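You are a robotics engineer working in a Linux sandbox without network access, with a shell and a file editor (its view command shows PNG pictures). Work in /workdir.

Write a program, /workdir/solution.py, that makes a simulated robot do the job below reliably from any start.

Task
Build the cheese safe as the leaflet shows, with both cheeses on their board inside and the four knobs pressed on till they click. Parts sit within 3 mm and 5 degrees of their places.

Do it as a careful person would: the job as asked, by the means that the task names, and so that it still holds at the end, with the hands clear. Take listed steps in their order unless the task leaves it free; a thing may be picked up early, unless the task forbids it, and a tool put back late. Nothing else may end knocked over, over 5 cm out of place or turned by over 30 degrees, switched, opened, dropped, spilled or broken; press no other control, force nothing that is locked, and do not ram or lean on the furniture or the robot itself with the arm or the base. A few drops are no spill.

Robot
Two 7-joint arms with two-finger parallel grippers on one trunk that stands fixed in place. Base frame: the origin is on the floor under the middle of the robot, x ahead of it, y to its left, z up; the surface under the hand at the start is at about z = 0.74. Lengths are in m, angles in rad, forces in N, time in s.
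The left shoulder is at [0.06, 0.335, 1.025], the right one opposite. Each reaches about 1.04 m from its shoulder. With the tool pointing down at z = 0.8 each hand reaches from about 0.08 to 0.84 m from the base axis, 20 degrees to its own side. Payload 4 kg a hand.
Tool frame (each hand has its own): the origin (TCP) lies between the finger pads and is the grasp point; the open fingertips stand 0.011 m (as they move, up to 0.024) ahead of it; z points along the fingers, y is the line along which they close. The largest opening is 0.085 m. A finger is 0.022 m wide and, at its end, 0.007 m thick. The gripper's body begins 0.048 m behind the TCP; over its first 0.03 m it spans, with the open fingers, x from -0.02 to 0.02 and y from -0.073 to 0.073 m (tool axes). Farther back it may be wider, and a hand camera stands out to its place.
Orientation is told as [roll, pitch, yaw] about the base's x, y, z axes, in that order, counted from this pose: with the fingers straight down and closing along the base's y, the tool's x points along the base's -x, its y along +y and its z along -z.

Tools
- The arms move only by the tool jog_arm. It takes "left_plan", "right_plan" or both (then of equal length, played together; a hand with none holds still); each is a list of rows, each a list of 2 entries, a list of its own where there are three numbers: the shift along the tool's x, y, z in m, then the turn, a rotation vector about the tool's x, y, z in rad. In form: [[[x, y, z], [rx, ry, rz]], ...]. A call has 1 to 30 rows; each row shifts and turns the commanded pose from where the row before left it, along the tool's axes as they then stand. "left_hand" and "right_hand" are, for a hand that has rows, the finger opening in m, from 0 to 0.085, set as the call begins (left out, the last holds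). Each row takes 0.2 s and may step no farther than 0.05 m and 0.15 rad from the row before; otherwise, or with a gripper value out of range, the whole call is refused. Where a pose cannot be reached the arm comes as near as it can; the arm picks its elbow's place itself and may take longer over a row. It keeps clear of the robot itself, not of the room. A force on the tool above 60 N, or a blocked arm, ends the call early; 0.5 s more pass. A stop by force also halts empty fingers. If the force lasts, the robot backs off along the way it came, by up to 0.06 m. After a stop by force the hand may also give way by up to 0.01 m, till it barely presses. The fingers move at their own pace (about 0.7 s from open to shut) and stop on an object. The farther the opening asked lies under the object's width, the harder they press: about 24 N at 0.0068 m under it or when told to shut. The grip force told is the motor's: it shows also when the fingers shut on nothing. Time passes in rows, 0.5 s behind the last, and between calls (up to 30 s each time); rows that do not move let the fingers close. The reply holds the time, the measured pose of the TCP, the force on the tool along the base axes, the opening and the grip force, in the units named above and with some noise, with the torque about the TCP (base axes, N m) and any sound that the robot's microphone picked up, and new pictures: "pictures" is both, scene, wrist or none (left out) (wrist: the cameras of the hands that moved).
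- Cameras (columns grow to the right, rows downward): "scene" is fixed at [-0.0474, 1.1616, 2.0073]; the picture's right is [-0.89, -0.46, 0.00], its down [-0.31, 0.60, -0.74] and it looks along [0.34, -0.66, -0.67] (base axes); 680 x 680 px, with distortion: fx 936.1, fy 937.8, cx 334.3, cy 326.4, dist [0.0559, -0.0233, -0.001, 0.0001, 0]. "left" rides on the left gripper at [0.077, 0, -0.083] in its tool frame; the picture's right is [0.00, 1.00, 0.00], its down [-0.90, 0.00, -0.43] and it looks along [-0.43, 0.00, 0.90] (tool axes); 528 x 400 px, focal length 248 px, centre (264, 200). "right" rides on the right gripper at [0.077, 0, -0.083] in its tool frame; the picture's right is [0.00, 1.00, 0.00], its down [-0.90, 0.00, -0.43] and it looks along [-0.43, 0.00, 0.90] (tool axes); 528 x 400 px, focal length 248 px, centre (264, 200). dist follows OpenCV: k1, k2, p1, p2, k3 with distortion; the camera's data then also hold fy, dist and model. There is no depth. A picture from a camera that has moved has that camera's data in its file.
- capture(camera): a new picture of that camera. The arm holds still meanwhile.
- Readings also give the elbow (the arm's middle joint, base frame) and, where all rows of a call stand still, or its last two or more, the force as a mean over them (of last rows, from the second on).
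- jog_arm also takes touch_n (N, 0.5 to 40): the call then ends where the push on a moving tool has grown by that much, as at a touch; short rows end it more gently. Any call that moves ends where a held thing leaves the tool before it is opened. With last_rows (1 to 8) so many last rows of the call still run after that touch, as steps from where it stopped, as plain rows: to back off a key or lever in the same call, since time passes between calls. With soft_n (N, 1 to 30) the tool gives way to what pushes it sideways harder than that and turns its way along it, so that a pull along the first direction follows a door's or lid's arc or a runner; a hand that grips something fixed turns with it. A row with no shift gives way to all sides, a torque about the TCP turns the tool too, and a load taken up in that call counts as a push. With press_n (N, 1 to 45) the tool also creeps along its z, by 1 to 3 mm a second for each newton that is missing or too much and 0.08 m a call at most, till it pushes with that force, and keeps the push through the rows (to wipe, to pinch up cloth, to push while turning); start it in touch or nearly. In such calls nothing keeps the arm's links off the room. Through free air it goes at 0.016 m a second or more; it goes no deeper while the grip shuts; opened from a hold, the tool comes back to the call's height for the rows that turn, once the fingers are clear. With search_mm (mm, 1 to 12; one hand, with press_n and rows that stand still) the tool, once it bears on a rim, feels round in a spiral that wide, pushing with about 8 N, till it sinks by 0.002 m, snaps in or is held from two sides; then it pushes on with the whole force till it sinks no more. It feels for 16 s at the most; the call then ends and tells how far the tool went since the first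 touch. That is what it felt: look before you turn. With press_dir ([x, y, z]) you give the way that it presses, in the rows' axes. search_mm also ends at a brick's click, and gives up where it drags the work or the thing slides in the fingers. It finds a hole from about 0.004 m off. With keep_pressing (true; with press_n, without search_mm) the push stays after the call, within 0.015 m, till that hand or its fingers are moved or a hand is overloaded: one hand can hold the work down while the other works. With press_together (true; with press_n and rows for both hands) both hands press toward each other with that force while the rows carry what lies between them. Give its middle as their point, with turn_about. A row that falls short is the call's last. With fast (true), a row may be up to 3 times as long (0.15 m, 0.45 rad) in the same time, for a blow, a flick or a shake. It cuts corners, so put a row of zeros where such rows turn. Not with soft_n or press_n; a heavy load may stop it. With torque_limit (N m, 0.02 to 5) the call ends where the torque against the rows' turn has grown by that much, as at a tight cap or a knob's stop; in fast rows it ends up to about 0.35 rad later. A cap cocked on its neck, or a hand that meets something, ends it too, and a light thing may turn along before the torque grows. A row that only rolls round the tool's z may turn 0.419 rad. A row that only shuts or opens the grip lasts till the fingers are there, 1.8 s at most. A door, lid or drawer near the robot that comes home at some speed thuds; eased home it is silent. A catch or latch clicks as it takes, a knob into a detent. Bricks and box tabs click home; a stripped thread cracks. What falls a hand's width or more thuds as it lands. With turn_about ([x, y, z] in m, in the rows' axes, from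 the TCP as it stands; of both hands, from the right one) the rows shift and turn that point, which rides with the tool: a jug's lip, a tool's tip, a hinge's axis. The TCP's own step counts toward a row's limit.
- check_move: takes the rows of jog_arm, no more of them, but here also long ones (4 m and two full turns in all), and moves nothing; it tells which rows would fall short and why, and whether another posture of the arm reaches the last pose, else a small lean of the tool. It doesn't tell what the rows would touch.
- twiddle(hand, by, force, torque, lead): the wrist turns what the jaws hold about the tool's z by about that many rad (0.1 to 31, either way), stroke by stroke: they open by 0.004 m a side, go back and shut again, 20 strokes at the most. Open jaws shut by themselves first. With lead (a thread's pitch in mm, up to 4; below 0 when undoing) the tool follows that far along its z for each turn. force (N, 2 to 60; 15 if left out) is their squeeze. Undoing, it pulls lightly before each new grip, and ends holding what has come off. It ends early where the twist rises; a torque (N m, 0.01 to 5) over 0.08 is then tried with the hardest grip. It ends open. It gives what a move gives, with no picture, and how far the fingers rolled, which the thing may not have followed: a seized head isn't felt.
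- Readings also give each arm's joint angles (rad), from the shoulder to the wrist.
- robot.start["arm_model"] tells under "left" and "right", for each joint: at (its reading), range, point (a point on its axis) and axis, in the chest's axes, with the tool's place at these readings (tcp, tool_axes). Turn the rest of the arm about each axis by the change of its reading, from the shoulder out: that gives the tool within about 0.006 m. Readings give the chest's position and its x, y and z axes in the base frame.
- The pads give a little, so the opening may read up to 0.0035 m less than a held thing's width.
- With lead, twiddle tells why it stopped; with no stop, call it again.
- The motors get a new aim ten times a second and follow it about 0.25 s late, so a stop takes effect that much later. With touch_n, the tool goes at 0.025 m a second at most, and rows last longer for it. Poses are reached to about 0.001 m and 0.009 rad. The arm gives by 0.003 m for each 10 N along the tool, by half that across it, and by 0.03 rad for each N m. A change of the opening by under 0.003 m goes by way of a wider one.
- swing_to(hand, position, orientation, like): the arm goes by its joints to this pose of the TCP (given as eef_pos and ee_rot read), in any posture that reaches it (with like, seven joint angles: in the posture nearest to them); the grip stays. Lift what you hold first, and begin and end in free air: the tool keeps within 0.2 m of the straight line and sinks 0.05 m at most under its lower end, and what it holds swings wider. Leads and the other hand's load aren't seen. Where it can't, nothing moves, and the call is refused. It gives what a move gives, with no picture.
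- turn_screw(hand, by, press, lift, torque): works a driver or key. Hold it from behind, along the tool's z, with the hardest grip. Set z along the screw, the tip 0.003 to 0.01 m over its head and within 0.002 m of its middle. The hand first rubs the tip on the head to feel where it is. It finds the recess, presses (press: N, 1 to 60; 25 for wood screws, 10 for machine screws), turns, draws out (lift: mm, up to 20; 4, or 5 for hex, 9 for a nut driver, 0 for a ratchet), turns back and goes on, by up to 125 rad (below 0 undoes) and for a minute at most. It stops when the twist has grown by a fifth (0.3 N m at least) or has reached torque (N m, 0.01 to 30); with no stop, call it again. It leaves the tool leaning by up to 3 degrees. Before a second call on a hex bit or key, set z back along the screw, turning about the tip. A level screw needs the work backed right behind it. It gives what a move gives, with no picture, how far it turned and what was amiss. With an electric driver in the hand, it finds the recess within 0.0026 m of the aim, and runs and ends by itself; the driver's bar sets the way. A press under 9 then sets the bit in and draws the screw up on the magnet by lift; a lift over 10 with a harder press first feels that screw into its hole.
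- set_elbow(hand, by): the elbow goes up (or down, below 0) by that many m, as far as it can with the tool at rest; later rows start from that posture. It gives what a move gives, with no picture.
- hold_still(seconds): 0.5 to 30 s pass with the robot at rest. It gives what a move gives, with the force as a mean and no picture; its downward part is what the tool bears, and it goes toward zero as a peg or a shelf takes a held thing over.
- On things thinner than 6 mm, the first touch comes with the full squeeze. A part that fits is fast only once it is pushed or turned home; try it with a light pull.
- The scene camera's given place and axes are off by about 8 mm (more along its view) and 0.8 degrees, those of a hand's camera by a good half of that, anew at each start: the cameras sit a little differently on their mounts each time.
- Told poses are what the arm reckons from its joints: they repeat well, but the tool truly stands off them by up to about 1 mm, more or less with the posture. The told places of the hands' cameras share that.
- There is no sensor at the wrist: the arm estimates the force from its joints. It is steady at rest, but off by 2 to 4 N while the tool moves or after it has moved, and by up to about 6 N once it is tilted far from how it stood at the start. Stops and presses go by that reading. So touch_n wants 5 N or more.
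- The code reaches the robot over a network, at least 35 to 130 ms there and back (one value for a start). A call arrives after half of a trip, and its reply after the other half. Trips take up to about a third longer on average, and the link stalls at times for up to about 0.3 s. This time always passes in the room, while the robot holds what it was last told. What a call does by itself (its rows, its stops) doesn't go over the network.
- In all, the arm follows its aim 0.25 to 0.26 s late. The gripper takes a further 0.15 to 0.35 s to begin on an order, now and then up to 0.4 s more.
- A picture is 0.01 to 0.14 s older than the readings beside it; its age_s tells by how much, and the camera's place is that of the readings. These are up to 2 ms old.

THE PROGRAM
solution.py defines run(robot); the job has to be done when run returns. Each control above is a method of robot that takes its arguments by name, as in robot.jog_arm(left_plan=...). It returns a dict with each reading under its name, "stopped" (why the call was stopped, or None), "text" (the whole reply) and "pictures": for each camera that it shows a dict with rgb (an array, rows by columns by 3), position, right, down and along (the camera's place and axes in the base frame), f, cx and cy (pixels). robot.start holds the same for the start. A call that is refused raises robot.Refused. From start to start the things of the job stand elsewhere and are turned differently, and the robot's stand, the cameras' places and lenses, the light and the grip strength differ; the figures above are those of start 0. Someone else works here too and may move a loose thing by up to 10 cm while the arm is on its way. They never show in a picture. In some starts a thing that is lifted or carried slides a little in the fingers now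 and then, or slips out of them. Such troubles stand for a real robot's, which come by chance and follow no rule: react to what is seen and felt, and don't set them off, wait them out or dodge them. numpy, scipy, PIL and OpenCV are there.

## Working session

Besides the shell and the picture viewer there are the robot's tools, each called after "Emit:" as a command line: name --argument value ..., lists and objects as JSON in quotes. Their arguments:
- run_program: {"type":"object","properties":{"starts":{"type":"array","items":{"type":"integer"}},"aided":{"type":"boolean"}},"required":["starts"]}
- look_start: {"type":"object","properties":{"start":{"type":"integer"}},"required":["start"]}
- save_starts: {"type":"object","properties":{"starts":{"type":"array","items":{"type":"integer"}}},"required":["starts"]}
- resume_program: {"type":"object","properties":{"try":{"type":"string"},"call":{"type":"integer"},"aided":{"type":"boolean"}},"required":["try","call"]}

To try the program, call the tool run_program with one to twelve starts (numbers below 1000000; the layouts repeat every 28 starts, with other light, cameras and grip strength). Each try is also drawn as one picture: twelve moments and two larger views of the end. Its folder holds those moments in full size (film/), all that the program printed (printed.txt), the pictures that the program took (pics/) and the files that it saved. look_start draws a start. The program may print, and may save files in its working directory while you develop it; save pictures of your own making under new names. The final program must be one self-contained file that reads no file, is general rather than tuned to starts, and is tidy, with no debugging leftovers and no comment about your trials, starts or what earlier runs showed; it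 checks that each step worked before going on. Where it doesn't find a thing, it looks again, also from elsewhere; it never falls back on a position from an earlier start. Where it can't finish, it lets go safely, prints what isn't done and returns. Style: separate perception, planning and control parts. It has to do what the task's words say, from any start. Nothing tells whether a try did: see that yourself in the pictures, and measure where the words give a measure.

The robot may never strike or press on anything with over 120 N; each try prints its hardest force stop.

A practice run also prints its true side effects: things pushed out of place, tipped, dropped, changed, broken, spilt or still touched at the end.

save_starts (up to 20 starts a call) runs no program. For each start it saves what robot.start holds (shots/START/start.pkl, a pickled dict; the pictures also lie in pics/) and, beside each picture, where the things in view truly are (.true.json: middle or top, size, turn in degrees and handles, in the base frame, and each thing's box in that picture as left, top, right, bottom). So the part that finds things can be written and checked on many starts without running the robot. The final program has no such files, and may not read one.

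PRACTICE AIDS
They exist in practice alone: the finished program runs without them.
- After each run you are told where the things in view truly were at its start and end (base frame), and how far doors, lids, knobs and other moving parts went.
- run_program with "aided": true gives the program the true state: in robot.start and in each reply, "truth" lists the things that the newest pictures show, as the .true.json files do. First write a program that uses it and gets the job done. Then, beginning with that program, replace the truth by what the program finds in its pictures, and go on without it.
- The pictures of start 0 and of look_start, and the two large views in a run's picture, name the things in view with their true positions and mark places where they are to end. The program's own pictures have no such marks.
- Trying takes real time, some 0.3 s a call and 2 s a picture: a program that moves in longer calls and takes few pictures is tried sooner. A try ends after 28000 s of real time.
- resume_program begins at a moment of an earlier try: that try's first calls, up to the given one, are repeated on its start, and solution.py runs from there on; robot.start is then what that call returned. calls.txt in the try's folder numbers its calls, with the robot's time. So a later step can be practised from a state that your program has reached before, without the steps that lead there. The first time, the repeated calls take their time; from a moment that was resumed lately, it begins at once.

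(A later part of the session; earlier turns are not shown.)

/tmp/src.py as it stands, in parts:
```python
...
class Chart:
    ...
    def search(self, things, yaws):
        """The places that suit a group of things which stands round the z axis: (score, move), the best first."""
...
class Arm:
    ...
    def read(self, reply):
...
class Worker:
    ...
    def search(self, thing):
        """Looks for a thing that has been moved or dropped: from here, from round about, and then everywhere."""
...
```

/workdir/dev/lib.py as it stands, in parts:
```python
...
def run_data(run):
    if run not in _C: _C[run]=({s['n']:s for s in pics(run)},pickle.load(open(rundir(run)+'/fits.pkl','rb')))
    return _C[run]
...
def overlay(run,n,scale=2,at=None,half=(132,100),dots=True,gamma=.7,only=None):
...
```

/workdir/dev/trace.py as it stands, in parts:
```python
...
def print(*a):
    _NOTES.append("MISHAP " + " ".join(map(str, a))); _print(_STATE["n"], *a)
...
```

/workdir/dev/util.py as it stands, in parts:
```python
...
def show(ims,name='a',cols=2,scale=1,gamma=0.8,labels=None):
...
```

View /workdir/dev/a.png

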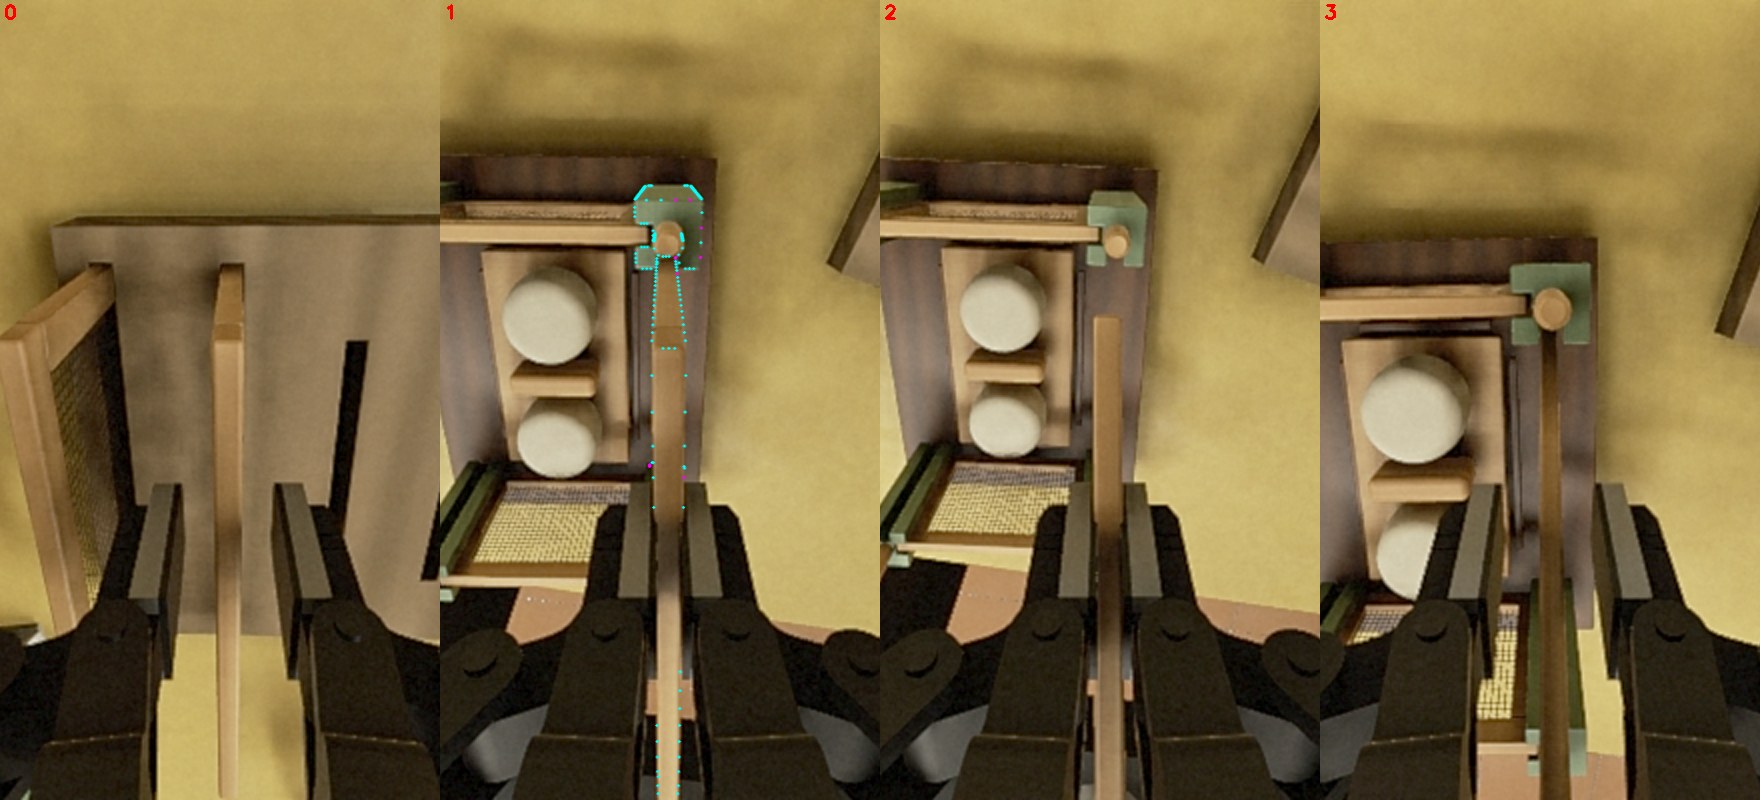

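```bash
cd /workdir; awk '/^4[5-9] /{f=1} /^160 /{f=0} f' runs/017_start71/notes.txt | grep -v -e ' swi ' -e 'rack+' | sed 's/ jog//; s/q3 [-0-9.]*//; s/stopped in row//' | cut -c1-150 | head -190
```

```text
45 r t175 r7 p[0.5742, -0.1354, 0.9902] F[-0.4, 0.6, -0.4] w0.0663 g0.1    
47 r t179 r1 p[0.5645, -0.5184, 0.9902] F[0.4, 1.5, 1.1] w0.0663 g0.0  _hand=0.0665  
48 r t187 r6 p[0.5643, -0.5182, 0.8163] F[0.6, 1.2, 0.9] w0.0663 g0.1  uch_n=12 wrist  
     fit cheese+0 0.68/67 d[ 1.  -1.  -0.4] r[ 0. -0.  0.]
49 r t188 r1 p[0.5658, -0.5198, 0.7962] F[0.7, 0.5, 0.3] w0.0663 g0.1    
50 r t190 r2 p[0.5654, -0.5193, 0.7689] F[0.2, 1.1, 1.0] w0.0663 g0.1  uch_n=10 wrist  
     fit cheese+0 0.73/74 d[-0.3  0.2 -0.5] r[-0. -0.  0.]
51 r t192 r4 p[0.5655, -0.5193, 0.7691] F[0.1, 0.9, 0.4] w0.0445 g1.1  _hand=0.043  
52 r t193 r4 p[0.5654, -0.5193, 0.7691] F[0.1, 1.2, 0.3] w0.0445 g1.5  _hand=0.0427  
53 r t195 r4 p[0.5654, -0.5193, 0.7692] F[0.4, 1.0, 0.0] w0.0441 g4.0  _hand=0.0424  
54 r t197 r6 p[0.5656, -0.5192, 0.7938] F[0.4, 0.8, -0.5] w0.0441 g3.7    
55 r t199 r16 p[0.5426, -0.3697, 0.822] F[-0.1, 2.6, 0.0] w0.042 g0.0    8 (right hand): the held thing left the tool 
MISHAP the cheese fell out of the fingers; trying again
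56 r t201 r9 p[0.5431, -0.3734, 0.9903] F[0.7, 0.8, -0.2] w0.042 g0.1    
57 r t202 r1 p[0.5436, -0.3733, 0.9897] F[0.5, 0.8, -0.4] w0.042 g0.0  wrist  
     fit cheese+0 0.65/56 d[ 4.5  3.4 -0.5] r[-0. -0. -0.]
     fit cheese+0 0.65/56 d[ 4.3  0.4 -0.4] r[-0. -0. -0.]
     fit cheese+0 0.67/56 d[ 1.3  0.7 -0.4] r[-0. -0. -0.]
PLAN cheese right pitch 0 cost 0.01
58 r t205 r7 p[0.5508, -0.4961, 0.9896] F[1.2, 0.8, -0.2] w0.0673 g0.1  _hand=0.0665  
59 r t213 r6 p[0.5503, -0.4951, 0.816] F[0.9, -0.3, 0.2] w0.0673 g0.0  uch_n=12 wrist  
     fit cheese+0 0.66/62 d[ 0.1 -1.2 -0.3] r[-0. -0.  0.]
60 r t214 r1 p[0.5504, -0.4971, 0.7958] F[0.3, 0.0, -0.7] w0.0673 g0.0    
61 r t215 r2 p[0.5504, -0.4962, 0.768] F[-0.5, 0.3, 1.4] w0.0673 g0.1  uch_n=10 wrist  
     fit cheese+0 0.69/77 d[-0.2  0.2 -0.5] r[ 0. -0.  0.]
62 r t216 r2 p[0.551, -0.4929, 0.7693] F[0.3, 0.8, 1.0] w0.0673 g0.0    
63 r t218 r4 p[0.5508, -0.4931, 0.7692] F[0.1, 1.2, 0.6] w0.0441 g1.5  _hand=0.043  
64 r t220 r4 p[0.5508, -0.4931, 0.7692] F[0.3, 1.1, 0.4] w0.0441 g1.8  _hand=0.0427  
65 r t221 r4 p[0.5508, -0.4931, 0.7692] F[-0.1, 1.1, 0.8] w0.0441 g3.9  _hand=0.0424  
66 r t223 r6 p[0.5501, -0.493, 0.794] F[0.0, 0.6, 0.2] w0.0441 g3.9    
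67 r t226 r14 p[0.5167, -0.2222, 0.8212] F[-0.3, 0.7, 0.8] w0.042 g0.0    12 (right hand): the held thing left the tool 
MISHAP the cheese fell out of the fingers; trying again
68 r t228 r9 p[0.517, -0.2245, 0.9906] F[0.2, 1.3, 0.2] w0.042 g0.0    
69 r t229 r1 p[0.5171, -0.2245, 0.9901] F[0.7, 0.9, 0.7] w0.042 g0.1  wrist  
     fit cheese+0 0.78/30 d[ 1.  -0.2 -0.4] r[-0.  0. -0.]
PLAN cheese right pitch 0 cost 0.02
70 r t233 r11 p[0.5368, -0.2603, 0.9904] F[-0.7, 0.8, 0.9] w0.0669 g0.0  _hand=0.0665  
71 r t241 r6 p[0.5364, -0.2603, 0.8161] F[0.5, 0.7, 0.4] w0.0669 g0.1  uch_n=12 wrist  
     fit cheese+0 0.66/62 d[ 1.3 -0.4  0.8] r[-1. -0.  0.]
72 r t242 r1 p[0.5378, -0.2596, 0.7975] F[0.3, 0.4, 0.7] w0.0669 g0.0    
73 r t243 r2 p[0.5377, -0.2597, 0.7701] F[-0.5, 2.1, 1.0] w0.0669 g0.0  uch_n=10 wrist  
     fit cheese+0 0.60/68 d[0.5 0.2 2.1] r[ 0. -0. -0.]
74 r t244 r2 p[0.5378, -0.2574, 0.7712] F[-0.9, 1.5, 0.3] w0.0669 g0.0    
75 r t246 r4 p[0.5378, -0.2575, 0.7713] F[-1.1, 1.9, 0.1] w0.0441 g2.1  _hand=0.043  
76 r t248 r4 p[0.5378, -0.2575, 0.7713] F[-0.8, 1.6, 0.4] w0.0441 g2.0  _hand=0.0427  
77 r t249 r4 p[0.5378, -0.2575, 0.7713] F[-1.2, 1.4, 0.2] w0.0441 g1.9  _hand=0.0424  
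78 r t250 r4 p[0.5378, -0.2575, 0.7713] F[-1.0, 1.4, 0.1] w0.0441 g2.6  _hand=0.0421  
79 r t252 r6 p[0.5381, -0.2572, 0.7953] F[0.5, 1.5, -0.8] w0.0441 g2.7    
80 r t255 r11 p[0.507, -0.1363, 0.8408] F[1.3, -0.4, -0.2] w0.0441 g2.1    
81 r t257 r2 p[0.5068, -0.1361, 0.8209] F[0.0, 0.4, 0.4] w0.0441 g2.2  uch_n=12 wrist  
     fit cheese+0 0.60/58 d[0.3 0.3 0.7] r[-1.  5.  0.]
     fit cheese+0 0.66/60 d[-0.1  0.4  0.7] r[ 0. 68. -0.]
     fit base+2 0.79/107 d[ 0.7 -0.1 -0.2] r[-1. -1.  1.]
     fit board+0 0.92/46 d[ 0.1 -0.1  0.3] r[-1. -4.  1.]
82 r t258 r4 p[0.5073, -0.1359, 0.8095] F[-0.4, 0.1, -0.2] w0.0441 g2.7  wrist  
     fit cheese+0 0.52/60 d[ 0.3  0.2 -0.5] r[-0.  5.  0.]
     fit cheese+0 0.56/64 d[-0.2  0.2 -0.6] r[-2. 72.  0.]
     fit base+2 0.80/97 d[-0.2 -0.1 -0. ] r[-1. -0. -1.]
     fit board+0 0.94/44 d[ 0. -0.  0.] r[-0. -2.  0.]
83 r t259 r2 p[0.5064, -0.1336, 0.8098] F[0.8, -0.4, 0.7] w0.0441 g2.3    
84 r t260 r2 p[0.5063, -0.1329, 0.8093] F[0.4, 0.5, -0.9] w0.0441 g2.0    
85 r t261 r2 p[0.5059, -0.1331, 0.8085] F[1.6, 1.1, 2.8] w0.0441 g2.4  uch_n=6  
INSERT cheese off [0.2 0.2 2.1]
86 r t263 r5 p[0.5056, -0.1329, 0.8077] F[0.8, 0.7, -0.2] w0.0669 g0.0  _hand=0.0665  
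87 r t265 r4 p[0.5056, -0.1332, 0.8651] F[1.1, 0.2, 0.2] w0.0669 g0.1  wrist  
     fit base+3 0.71/209 d[-0.1  0.1 -0.1] r[-2.  1. -0.]
     fit cheese+0 0.56/62 d[-1.3  0.5  1.3] r[-1. -3.  0.]
PLAN post right pitch 0 cost 0.00
88 r t269 r14 p[0.5164, 0.1343, 0.9266] F[0.0, 0.9, 0.8] w0.0359 g0.1  _hand=0.036  
89 r t270 r2 p[0.5167, 0.1344, 0.9257] F[0.6, 0.0, 0.3] w0.0359 g0.0  uch_n=12 wrist  
     fit post+0 0.74/98 d[ 0.1  0.3 -0.2] r[ 2.  0. -6.]
90 r t271 r1 p[0.5187, 0.1351, 0.905] F[0.6, 0.7, 0.7] w0.0359 g0.1    
91 r t274 r3 p[0.518, 0.1352, 0.8483] F[0.3, 0.6, 1.6] w0.0359 g0.0  uch_n=10 wrist  
     fit post+0 0.65/74 d[ 0.3 -0.3 -0.1] r[-2.  2. 13.]
92 r t275 r2 p[0.5154, 0.1365, 0.8488] F[0.4, -1.0, 0.8] w0.0359 g0.1    
93 r t277 r6 p[0.5154, 0.1365, 0.8488] F[0.4, -0.9, 0.7] w0.022 g24.2  _hand=0  
94 r t279 r6 p[0.5156, 0.1368, 0.8736] F[0.7, 0.2, 0.0] w0.022 g25.0    
95 r t283 r15 p[0.6225, -0.0828, 0.9637] F[1.8, 0.3, 0.0] w0.022 g25.1    
96 r t287 r4 p[0.6224, -0.083, 0.8832] F[0.1, -1.0, 0.5] w0.022 g24.6  uch_n=12 wrist  
     fit post+0 0.74/81 d[0.5 0.1 0.6] r[ 2.  4. -1.]
     fit post+0 0.66/85 d[0.9 0.1 0.5] r[ 1. 18.  1.]
     fit base+3 0.70/196 d[-1.1  0.  -0.4] r[-1.  2. -0.]
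97 r t288 r4 p[0.6214, -0.0831, 0.8716] F[-0.3, 0.5, 0.3] w0.022 g24.8  wrist  
     fit post+0 0.79/81 d[-0.1  0.4  0.5] r[ 0.  4. -1.]
     fit post+0 0.77/81 d[-0.2  0.4  0.5] r[ 0.  5. -1.]
     fit base+3 0.69/185 d[ 0.1  0.  -0.6] r[-1.  2. -0.]
98 r t289 r2 p[0.6203, -0.0807, 0.873] F[-0.2, 0.8, 0.0] w0.022 g25.1    
99 r t290 r2 p[0.6203, -0.0806, 0.8729] F[1.1, 1.1, 0.7] w0.022 g24.8    
100 r t292 r3 p[0.6201, -0.0797, 0.8538] F[1.0, 0.3, 0.1] w0.022 g24.5  uch_n=7  3 (right hand): TOUCH 
INSERT post off [ 0.2 -0.   0.4]
101 r t294 r5 p[0.6201, -0.0797, 0.8538] F[0.8, 1.3, 0.2] w0.0365 g0.0  _hand=0.036  
102 r t296 r6 p[0.6201, -0.0791, 0.9376] F[-0.3, 0.9, 0.9] w0.0365 g0.1  wrist  
     fit base+4 0.73/398 d[ 0.2 -0.2 -1. ] r[-3. -2.  2.]
     fit post+0 0.77/98 d[-0.  -0.1 -0.2] r[-0.  2. -7.]
PLAN post right pitch 0 cost 0.04
103 r t300 r13 p[0.504, 0.0895, 0.9365] F[-0.4, -0.2, 0.3] w0.0365 g0.0  _hand=0.036  
104 r t301 r2 p[0.5042, 0.0897, 0.924] F[0.8, 0.9, 0.0] w0.0365 g0.1  uch_n=12 wrist  
     fit post+0 0.81/91 d[ 0.2  0.3 -0.3] r[ 3. -0. -4.]
105 r t302 r1 p[0.5042, 0.0894, 0.9042] F[0.7, 0.5, 0.5] w0.0365 g0.1    
106 r t305 r3 p[0.5036, 0.0898, 0.8475] F[-0.2, 0.2, 0.9] w0.0365 g0.1  uch_n=10 wrist  
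     fit post+0 0.80/90 d[ 0.5  0.1 -0.3] r[ 1.  0. 10.]
107 r t306 r2 p[0.5042, 0.0887, 0.8488] F[0.7, 0.1, -0.1] w0.0365 g0.0    
108 r t308 r6 p[0.5041, 0.0886, 0.8486] F[1.2, 0.3, 0.4] w0.022 g24.3  _hand=0  
109 r t310 r6 p[0.5044, 0.0885, 0.8734] F[-0.1, 0.1, 0.2] w0.022 g24.7    
110 r t316 r26 p[0.6183, -0.1921, 0.9239] F[-1.2, 1.1, -0.2] w0.022 g24.8    
111 r t318 r3 p[0.618, -0.1915, 0.8837] F[0.9, 0.3, -0.6] w0.022 g24.5  uch_n=12 wrist  
     fit post+0 0.57/92 d[ 1.4  0.6 -0.3] r[ 8.  1. -2.]
     fit post+0 0.58/92 d[ 2.4  0.7 -0.4] r[ 9. 45. -1.]
     fit base+4 0.71/329 d[0.3 1.  0. ] r[-1.  0. -4.]
112 r t320 r4 p[0.619, -0.19, 0.8722] F[-0.2, 0.6, 0.0] w0.022 g24.2  wrist  
     fit post+0 0.54/88 d[-0.1 -0.2  0.3] r[-1. 24.  0.]
     fit post+0 0.50/100 d[ 3.8  0.1 -3.4] r[  5. -47.   3.]
     fit base+4 0.67/302 d[ 0.1  0.3 -0.1] r[ 1. -0. -1.]
113 r t321 r2 p[0.6187, -0.1899, 0.8717] F[0.7, 1.4, 0.1] w0.022 g25.3    
114 r t322 r3 p[0.6189, -0.1898, 0.8691] F[0.3, 0.3, 1.6] w0.022 g24.7  uch_n=7  1 (right hand): TOUCH 
115 r t332 r10 p[0.6215, -0.1948, 0.8534] F[0.3, 0.7, 2.3] w0.022 g25.1  ess_n=12 ch_mm=4  10 (right hand): it sank and bears again, or is held from t
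INSERT post off [ 1.2 -2.6  0.4]
116 r t334 r5 p[0.6215, -0.1948, 0.8535] F[1.3, 0.2, 1.0] w0.0365 g0.0  _hand=0.036  
117 r t336 r6 p[0.6214, -0.1951, 0.9374] F[0.3, 0.5, -0.4] w0.0365 g0.0  wrist  
     fit base+5 0.67/575 d[-0.1 -0.3 -0.1] r[-1.  2.  4.]
     fit post+0 0.69/100 d[-0.6 -0.5  0.6] r[-3.  1. 21.]
PLAN post right pitch 5 cost 0.03
118 r t337 r3 p[0.6216, -0.1948, 0.9901] F[0.2, -0.9, -1.2] w0.0365 g0.1    
120 r t345 r1 p[0.5272, 0.1856, 0.9902] F[1.2, -0.3, 0.5] w0.0365 g0.0  _hand=0.036  
121 r t348 r3 p[0.5277, 0.1849, 0.9253] F[0.5, 0.2, -0.7] w0.0365 g0.0  uch_n=12 wrist  
     fit post+0 0.71/97 d[ 0.1  0.3 -0.2] r[2. 1. 5.]
122 r t349 r1 p[0.527, 0.1844, 0.9045] F[0.4, -0.3, -0.2] w0.0365 g0.1    
123 r t352 r3 p[0.5269, 0.1853, 0.8479] F[-0.1, 0.8, 1.1] w0.0365 g0.0  uch_n=10 wrist  
     fit post+0 0.82/84 d[ 0.2 -0.3 -0.6] r[-2.  5. -2.]
124 r t355 r6 p[0.5269, 0.1852, 0.8481] F[0.2, 0.3, 1.0] w0.022 g24.7  _hand=0  
125 r t357 r6 p[0.527, 0.1845, 0.8732] F[0.8, 0.1, -1.4] w0.022 g24.6    
126 r t360 r12 p[0.4609, -0.0773, 0.8851] F[0.5, 1.0, 2.5] w0.022 g24.8    
127 r t361 r2 p[0.4608, -0.0774, 0.8851] F[0.6, 1.0, 3.0] w0.022 g25.0  uch_n=12 wrist  
     fit post+0 0.30/96 d[ 2.6 -0.9 -1.6] r[ 6. 10.  0.]
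     fit post+0 0.53/99 d[ 4.5 -0.7 11.6] r[-18. 177.  -2.]
     fit base+5 0.63/424 d[ 0.6 -1.2 -1. ] r[-3.  3.  1.]
128 r t362 r4 p[0.4627, -0.0788, 0.8844] F[0.5, 2.5, 3.0] w0.022 g24.7  wrist  
     fit post+0 0.70/93 d[-0.7  0.5  2.6] r[ 8.  3. -5.]
     fit post+0 0.73/90 d[-1.3  0.6  3.2] r[10.  9. -1.]
     fit base+5 0.64/483 d[ 0.2 -0.3 -0.8] r[-3.  2.  1.]
129 r t364 r2 p[0.4621, -0.0789, 0.884] F[0.7, 2.4, 0.3] w0.022 g25.2    
130 r t365 r3 p[0.4625, -0.0791, 0.8704] F[1.2, 1.0, 1.1] w0.022 g24.5  uch_n=7  2 (right hand): TOUCH 
131 r t382 r10 p[0.4634, -0.0801, 0.8673] F[1.3, 1.7, 6.7] w0.022 g25.2  ess_n=12 ch_mm=4  ['the right tool went since the first touch: [0.0008, -0.00
INSERT post off [ 1.4 -0.6  0.5]
132 r t385 r5 p[0.4634, -0.0802, 0.8674] F[0.4, 0.4, 0.7] w0.0365 g0.1  _hand=0.036  
133 r t387 r5 p[0.4612, -0.0802, 0.9338] F[0.2, -0.9, 1.5] w0.0365 g0.1  wrist  
     fit base+6 0.68/748 d[-0.3  0.6 -0.3] r[ 1.  3. -2.]
     fit post+0 0.74/99 d[-0.2  0.1  0.5] r[ 2. -1. -2.]
PLAN post left pitch 0 cost 0.03
134 r t388 r3 p[0.4617, -0.0808, 0.9876] F[0.2, 0.2, -0.4] w0.0365 g0.0    
136 l t397 r21 p[0.5385, 0.2343, 1.08] F[-0.6, -1.1, -1.7] w0.0365 g0.2  _hand=0.036  
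137 l t404 r5 p[0.5395, 0.235, 0.9245] F[-0.2, -0.3, -0.8] w0.0365 g0.0  uch_n=12 wrist  
     fit post+0 0.76/136 d[-0.2 -0.  -0.1] r[-0.  1.  4.]
138 l t405 r1 p[0.5382, 0.2339, 0.9045] F[0.2, -0.6, -1.9] w0.0365 g0.0    
139 l t408 r3 p[0.5385, 0.2345, 0.8482] F[-0.8, -1.1, -1.3] w0.0365 g0.1  uch_n=10 wrist  
     fit post+0 0.75/141 d[0.  0.1 0.2] r[ 1.  2. -8.]
140 l t411 r6 p[0.5386, 0.2345, 0.8484] F[-0.7, -1.3, -1.0] w0.022 g24.0  _hand=0  
141 l t412 r6 p[0.5386, 0.2346, 0.8733] F[0.9, -1.0, -1.9] w0.022 g24.7    
142 l t417 r20 p[0.4587, -0.1893, 1.004] F[-0.1, -2.4, -1.7] w0.022 g25.0    
143 l t423 r5 p[0.4595, -0.189, 0.8838] F[-1.4, -0.6, -0.4] w0.022 g24.8  uch_n=12 wrist  
     fit post+0 0.71/131 d[-2.   0.9 -0.8] r[ 5.  1. -3.]
     fit post+0 0.71/130 d[-2.2  0.9 -0.6] r[ 6.  2. -1.]
     fit base+6 0.74/355 d[-1.1  0.3  0.2] r[2. 1. 3.]
144 l t424 r4 p[0.4602, -0.1882, 0.8714] F[-1.8, -1.7, -0.9] w0.022 g24.8  wrist  
     fit post+0 0.68/130 d[-0.3  0.  -0.1] r[-1. -1. -3.]
     fit post+0 0.69/130 d[-0.4  0.  -0. ] r[-1. -0. -3.]
     fit base+6 0.72/333 d[-0.3 -0.   0.4] r[ 2.  1. -0.]
145 l t427 r3 p[0.4602, -0.1889, 0.8535] F[0.5, -1.5, -0.2] w0.022 g25.2  uch_n=7  3 (left hand): TOUCH 
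INSERT post off [ 0.2 -0.6  0.8]
146 l t429 r5 p[0.4602, -0.1889, 0.8535] F[0.7, -1.1, -0.7] w0.0365 g0.1  _hand=0.036  
147 l t430 r6 p[0.4606, -0.1885, 0.938] F[2.3, -0.8, -0.2] w0.0365 g0.0  wrist  
     fit base+7 0.81/517 d[ 0.5 -0.1  0.5] r[ 1. -1. -1.]
     fit post+0 0.87/142 d[-0.3 -0.  -0. ] r[ -1.   0. -18.]
PLAN short panel right pitch 0 cost 0.04
148 l t432 r3 p[0.4594, -0.189, 0.9897] F[2.1, -0.3, -2.2] w0.0365 g0.0    
150 r t442 r20 p[0.7025, -0.301, 1.0809] F[1.1, -0.3, 0.6] w0.0224 g0.2  _hand=0.022  
151 r t450 r6 p[0.7026, -0.3004, 0.8858] F[0.3, 1.6, 1.3] w0.0224 g0.1  uch_n=12 wrist  
     fit short panel+0 0.72/79 d[-0.1  0.   0.2] r[1. 1. 4.]
152 r t451 r1 p[0.7027, -0.3011, 0.8667] F[1.4, -0.9, 0.2] w0.0224 g0.0    
153 r t453 r2 p[0.7025, -0.3002, 0.8437] F[0.5, -0.2, 1.3] w0.0224 g0.0  uch_n=10 wrist  
     fit short panel+0 0.77/79 d[0.3 0.1 0.3] r[ 2. -1.  0.]
154 r t454 r2 p[0.7045, -0.3016, 0.8421] F[0.4, -1.0, 0.8] w0.0224 g0.0    
155 r t457 r6 p[0.7045, -0.3016, 0.8422] F[0.2, -0.9, 1.5] w0.0061 g23.1  _hand=0  
156 r t458 r6 p[0.7042, -0.3019, 0.867] F[1.2, 0.0, -1.0] w0.0061 g23.5    
157 r t462 r11 p[0.6175, -0.1349, 0.9836] F[0.9, 0.3, 1.2] w0.0 g17.7    11 (right hand): the held thing left the tool ['heard: thud']
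MISHAP the short panel fell out of the fingers; trying again
158 r t462 r1 p[0.6172, -0.1352, 0.9906] F[0.0, 0.6, -0.7] w0.0 g18.1    
159 r t463 r1 p[0.6172, -0.1352, 0.9901] F[-0.3, 0.4, -0.1] w0.0 g18.2  wrist  
     fit short panel+0 0.17/126 d[10.3 12.4 -0.1] r[ 0. -0. 37.]
     fit short panel+0 0.38/72 d[-6.  10.5 -0.2] r[-0. -0.  2.]
```

```bash
cd /workdir
python - <<'E'
import json,glob
f=sorted(glob.glob('/workdir/shots/1/pics/*true.json'))[0]
d=json.load(open(f));print(f);print(json.dumps(d)[:1500])
E
cat dev/layouts.py | head -30; sed -n '/^56 /,$p' runs/017_start75/notes.txt | head -8 | cut -c1-200;  sed -n '/^44 /,/^56 /p' runs/017_start75/notes.txt | cut -c1-170
```

```text
/workdir/shots/1/pics/000_left.true.json
{"time_s": 0.0, "things": [{"name": "cheese safe base", "centre": [0.692, -0.174, 0.757], "size": [0.206, 0.158, 0.034], "yaw": 10.0, "tilt": 0, "foot_top_z": [0.74, 0.774], "box": [42, 217, 180, 320]}, {"name": "corner post", "centre": [0.575, 0.221, 0.811], "size": [0.022, 0.022, 0.127], "yaw": -90.0, "tilt": 0, "foot_top_z": [0.748, 0.875], "box": [338, 216, 377, 265]}, {"name": "corner post", "centre": [0.575, 0.171, 0.811], "size": [0.022, 0.022, 0.127], "yaw": -90.0, "tilt": 0, "foot_top_z": [0.748, 0.875], "box": [307, 216, 337, 271]}, {"name": "corner post", "centre": [0.575, 0.121, 0.811], "size": [0.022, 0.022, 0.127], "yaw": -90.0, "tilt": 0, "foot_top_z": [0.748, 0.875], "box": [276, 216, 297, 271]}, {"name": "corner post", "centre": [0.574, 0.071, 0.811], "size": [0.022, 0.022, 0.127], "yaw": -90.0, "tilt": 0, "foot_top_z": [0.748, 0.875], "box": [240, 216, 259, 271]}, {"name": "short gauze panel", "centre": [0.694, -0.398, 0.792], "size": [0.1, 0.006, 0.088], "yaw": -98.0, "tilt": 0, "foot_top_z": [0.748, 0.836], "box": [0, 282,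 20, 302]}, {"name": "short gauze panel", "centre": [0.734, -0.404, 0.792], "size": [0.1, 0.006, 0.088], "yaw": -98.0, "tilt": 0, "foot_top_z": [0.748, 0.836], "box": [0, 298, 26, 325]}, {"name": "long gauze panel", "centre": [0.774, -0.41, 0.792], "size": [0.148, 0.006, 0.088], "yaw": -98.0, "tilt": 0, "foot_top_z": [0.748, 0.836], "box": [0, 313, 44, 352]}, {"name": "long gauze panel", "centre": [0.813, -0.415, 0.792], "size": [0.148, 0
import json,pickle,numpy as np,cv2
def truth(s):
    out={}
    for c in ['scene','left','right']:
        d=json.load(open(f'/workdir/shots/{s}/pics/000_{c}.true.json'))
        for k,v in d.items():
            if isinstance(v,list):
                for x in v: out[(x['name'],tuple(x['centre']))]=x
    return list(out.values())
if __name__=='__main__':
    for s in range(28):
        T=truth(s)
        st=pickle.load(open(f'shots/{s}/start.pkl','rb'))
        print('start',s,'L',st['left_eef_pos'],'R',st['right_eef_pos'],'chest',st['chest position'], 'cam',st['pictures']['scene']['position'])
        names=sorted(set(t['name'] for t in T))
        for n in names:
            print('   ',n,[ (t['centre'][0],t['centre'][1],t['yaw']) for t in T if t['name']==n], set(tuple(t['size']) for t in T if t['name']==n), set(tuple(t['foot_top_z']) for t in T if t['name']==n))
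56 jog r t221 r4 p[0.6654, -0.3717, 0.8936] F[1.1, -0.6, -1.0] w0.022 g0.1 q3 0.03 wrist  
     fit panel rack+4 0.51/558 d[ 0.9  6.6 -0.6] r[ 0.  2. -0.]
     fit short panel+0 0.58/133 d[-0.4 -2.7  0.2] r[12. -1. 26.]
MISHAP no cheese can be brought to its place; trying again
MISHAP no cheese can be brought to its place; trying again
57 jog r t224 r5 p[0.6659, -0.3714, 0.9904] F[0.0, 0.1, -0.4] w0.022 g0.0 q3 0.04   
58 swi r t229 r0 p[0.3597, -0.5605, 1.08] F[0.7, 0.1, -0.5] w0.022 g0.2 q3 -0.01   
59 swi l t232 r0 p[0.6202, 0.2092, 1.1199] F[1.4, -0.6, 0.9] w0.0853 g0.1 q3 -0.00   
44 jog r t178 r2 p[0.5684, -0.1933, 0.8079] F[0.2, -0.7, -1.1] w0.0444 g3.3 q3 -0.41 uch_n=6  
INSERT cheese off [-0.1  0.4  1.4]
45 jog r t180 r5 p[0.5683, -0.1934, 0.8078] F[-0.3, -1.6, -1.1] w0.0664 g0.1 q3 -0.41 _hand=0.0665  
46 jog r t182 r4 p[0.5682, -0.1936, 0.8652] F[0.5, 0.7, -1.6] w0.0664 g0.1 q3 -0.45 wrist  
     fit base+2 0.87/208 d[ 0.2  0.3 -0.3] r[-4.  1. -0.]
     fit cheese+0 0.79/57 d[0.1 0.2 0.3] r[-0. -1. -0.]
47 jog r t195 r7 p[0.5682, -0.1934, 0.9899] F[0.6, 0.5, -1.1] w0.0664 g0.0 q3 -0.49   
48 swi r t203 r0 p[0.7049, -0.3712, 0.9897] F[0.1, 1.3, -0.1] w0.0664 g0.1 q3 0.04   
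49 jog r t204 r1 p[0.7049, -0.3711, 0.9898] F[0.2, 1.0, 0.5] w0.022 g0.2 q3 0.04 _hand=0.022  
50 jog r t209 r4 p[0.7046, -0.3709, 0.8849] F[0.5, 0.3, 0.0] w0.022 g0.1 q3 0.02 uch_n=12 wrist  
     fit panel rack+4 0.60/485 d[ 0.4 -0.5 -0.3] r[-0.  0. -0.]
     fit short panel+0 0.72/80 d[ 0.  -0.5 -0.1] r[-2. -2.  4.]
51 jog r t210 r1 p[0.7049, -0.3715, 0.8649] F[-0.9, 0.0, -0.5] w0.022 g0.1 q3 0.02   
52 jog r t212 r2 p[0.7049, -0.3714, 0.8417] F[0.6, 0.3, 0.7] w0.022 g0.0 q3 0.02 uch_n=10 wrist  
     fit panel rack+4 0.54/368 d[-0.6  0.5 -0.6] r[2. 2. 2.]
     fit short panel+0 0.63/78 d[-0.1 -0.3 -0.1] r[-4.  1. -3.]
53 jog r t215 r6 p[0.705, -0.3714, 0.8419] F[0.5, 0.0, 0.7] w0.0061 g41.5 q3 0.02 _hand=0  
54 jog r t217 r10 p[0.6673, -0.3715, 0.8428] F[4.8, -0.1, 1.1] w0.0061 g42.3 q3 0.02   
55 jog r t219 r5 p[0.6652, -0.3719, 0.8417] F[0.6, 0.1, -0.7] w0.022 g0.1 q3 0.02 _hand=0.022  
56 jog r t221 r4 p[0.6654, -0.3717, 0.8936] F[1.1, -0.6, -1.0] w0.022 g0.1 q3 0.03 wrist  
```

```bash
cd /workdir/dev; sed -n '/^203 /,/^206 /p' ../runs/017_start80/notes.txt | cut -c1-170; cat > x.py <<'E'
from lib import *
r='017_start71'
P=run_data(r)[0];print([n for n in P if 155<n<205])
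ns=[n for n in P if 158<n<185][:4]
show([overlay(r,n,1,dots=0) for n in ns]+[overlay(r,127,1,dots=0),overlay('017_start80',204,1,dots=0)],cols=3,gamma=1)
E
OMP_NUM_THREADS=1 python x.py
```

```text
203 jog l t534 r26 p[0.7074, -0.217, 0.9271] F[0.8, -0.1, -1.4] w0.0223 g38.1 q3 -0.14   
204 jog l t535 r2 p[0.7074, -0.2169, 0.9268] F[1.2, -0.9, -1.1] w0.0223 g37.8 q3 -0.14 uch_n=12 wrist  
     fit knob+0 0.70/12 d[0.4 1.5 0.9] r[-0. -0. -0.]
     fit knob+0 0.72/13 d[0.6 1.5 0.7] r[ 0. -5.  0.]
     fit base+12 0.00/7 d[0. 0. 0.] r[0. 0. 0.]
MISHAP the base isn't where it was; trying again
205 jog l t536 r2 p[0.707, -0.2168, 0.9318] F[0.7, -0.2, -0.9] w0.0223 g37.9 q3 -0.14   
206 jog l t538 r5 p[0.707, -0.2166, 0.9916] F[0.0, -0.8, -0.1] w0.0223 g37.6 q3 -0.14 wrist  
[159, 162, 164, 167, 170, 172, 174, 176, 179, 181, 183, 185, 188, 190, 192, 194, 197, 199, 201, 203]
```

View /workdir/dev/a.png

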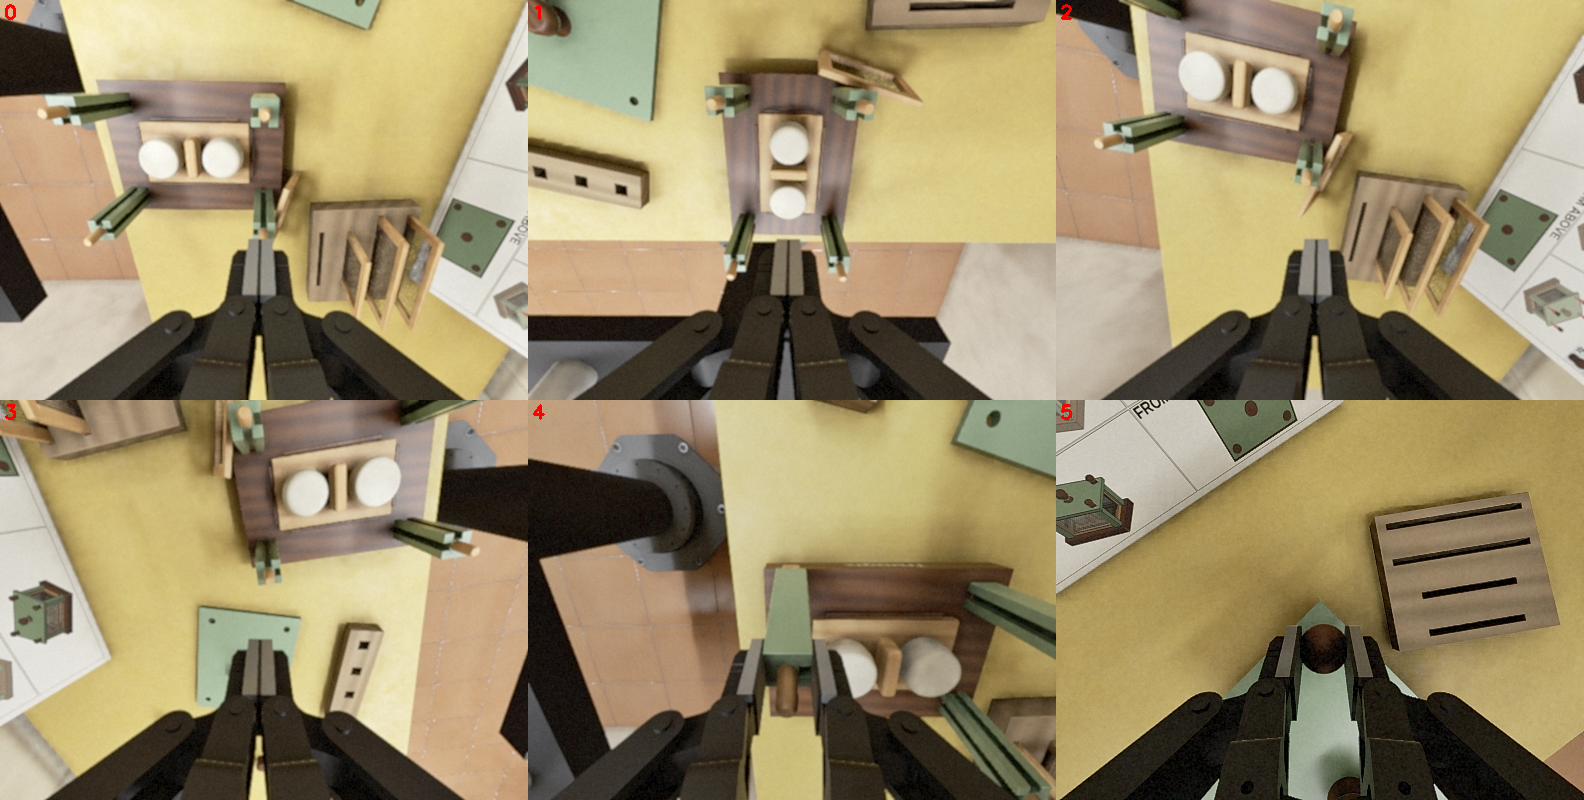

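```bash
cd /workdir; python - <<'E'
import re,glob,collections,numpy as np
D=collections.defaultdict(list)
for r in (57,64,74,75,80):
    L=open(f'runs/017_start{r}/notes.txt').read().split('\n')
    for i in range(1,len(L)-1):
        m=[re.match(r'\s+fit (.*)\+0 (\S+)/(\d+) d\[(.*)\] r\[(.*)\]',l) for l in L[i:i+2]]
        if all(m) and m[0][1]==m[1][1] and not L[i-1].startswith(' ') and not re.search(r' g0\.\d',L[i-1]):
            if int(L[i-1].split()[0])>{57:170,74:172}.get(r,999): continue
            D[m[0][1]].append([[float(k[2]),int(k[3]),*map(float,k[4].split()),*map(float,k[5].split())] for k in m])
np.set_printoptions(precision=1,suppress=True,linewidth=150)
for k,v in D.items():
    v=np.array(v);print(k,len(v),'sup',v[:,0,0].min(),v[:,0,0].mean().round(2),'gain max',np.sort(v[:,1,0]-v[:,0,0])[-3:].round(2).tolist())
    print('   firm mean',v[:,0,2:].mean(0),'sd',v[:,0,2:].std(0));print('   slid mean',v[:,1,2:].mean(0),'sd',v[:,1,2:].std(0),'max',abs(v[:,1,2:]).max(0))
E
```

```text
board 10 sup 0.82 0.87 gain max [0.0, 0.01, 0.01]
   firm mean [ 0.3  0.1 -0.5 -0.4 -0.3 -0.4] sd [0.5 0.2 0.7 0.5 4.2 1.4]
   slid mean [ 0.3  0.1 -0.6 -0.7 -2.6 -0.5] sd [ 0.5  0.2  0.9  1.1 10.1  1.5] max [ 1.3  0.4  2.6  3.  32.   4. ]
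cheese 18 sup 0.62 0.71 gain max [0.03, 0.03, 0.04]
   firm mean [ 0.   0.1 -0.  -0.1  0.2 -0.1] sd [0.3 0.3 0.4 0.4 1.5 0.2]
   slid mean [ 0.1  0.1  0.  -0.1 -0.2 -0.1] sd [ 0.3  0.2  0.4  0.9 23.8  0.2] max [ 0.5  0.5  1.   2.  65.   1. ]
post 32 sup 0.7 0.76 gain max [0.01, 0.01, 0.02]
   firm mean [-0.1  0.1  0.1 -0.   1.2  0.5] sd [0.5 0.4 0.4 4.1 3.2 2. ]
   slid mean [-0.1  0.1  0.1  0.4  3.   0.6] sd [0.6 0.4 0.5 3.9 8.7 1.9] max [ 1.7  1.5  2.2  9.  47.   5. ]
short panel 16 sup 0.68 0.82 gain max [0.01, 0.04, 0.05]
   firm mean [ 0.2 -0.  -0.1 -0.9  0.8  0.7] sd [0.3 0.3 0.6 2.2 5.2 2.9]
   slid mean [ 0.5  0.   0.8 -0.9 -2.1  0.4] sd [ 0.6  0.3  2.1  2.6 14.4  2.5] max [ 1.9  0.5  6.   5.  48.   4. ]
long panel 14 sup 0.69 0.8 gain max [0.01, 0.05, 0.08]
   firm mean [ 0.2 -0.1 -0.8  0.   2.   1.2] sd [0.5 0.5 1.4 2.9 6.1 2.1]
   slid mean [ 0.7 -0.  -1.6  0.6 -1.7  1.5] sd [ 1.6  0.6  3.6  3.6 24.4  2.1] max [ 5.6  1.5  9.   7.  73.   6. ]
roof 4 sup 0.72 0.75 gain max [0.0, 0.0, 0.01]
   firm mean [ 0.3  0.5 -0.   0.2  2.  -0.2] sd [0.5 0.5 0.4 0.8 1.9 2.5]
   slid mean [ 0.5  0.3  0.1 -1.  -1.2 -1. ] sd [0.7 0.3 0.5 1.6 1.9 2.9] max [1.7 0.7 0.8 3.  4.  5. ]
knob 54 sup 0.69 0.81 gain max [0.04, 0.04, 0.1]
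   firm mean [ 0.1  0.1  0.1  0.2 -0.3  0. ] sd [0.4 0.5 0.5 3.  1.2 0. ]
   slid mean [ 0.2  0.1  0.   0.  -3.2  0. ] sd [ 0.8  0.5  0.8  0.3 13.7  0. ] max [ 3.1  1.5  3.4  2.  72.   0. ]
```

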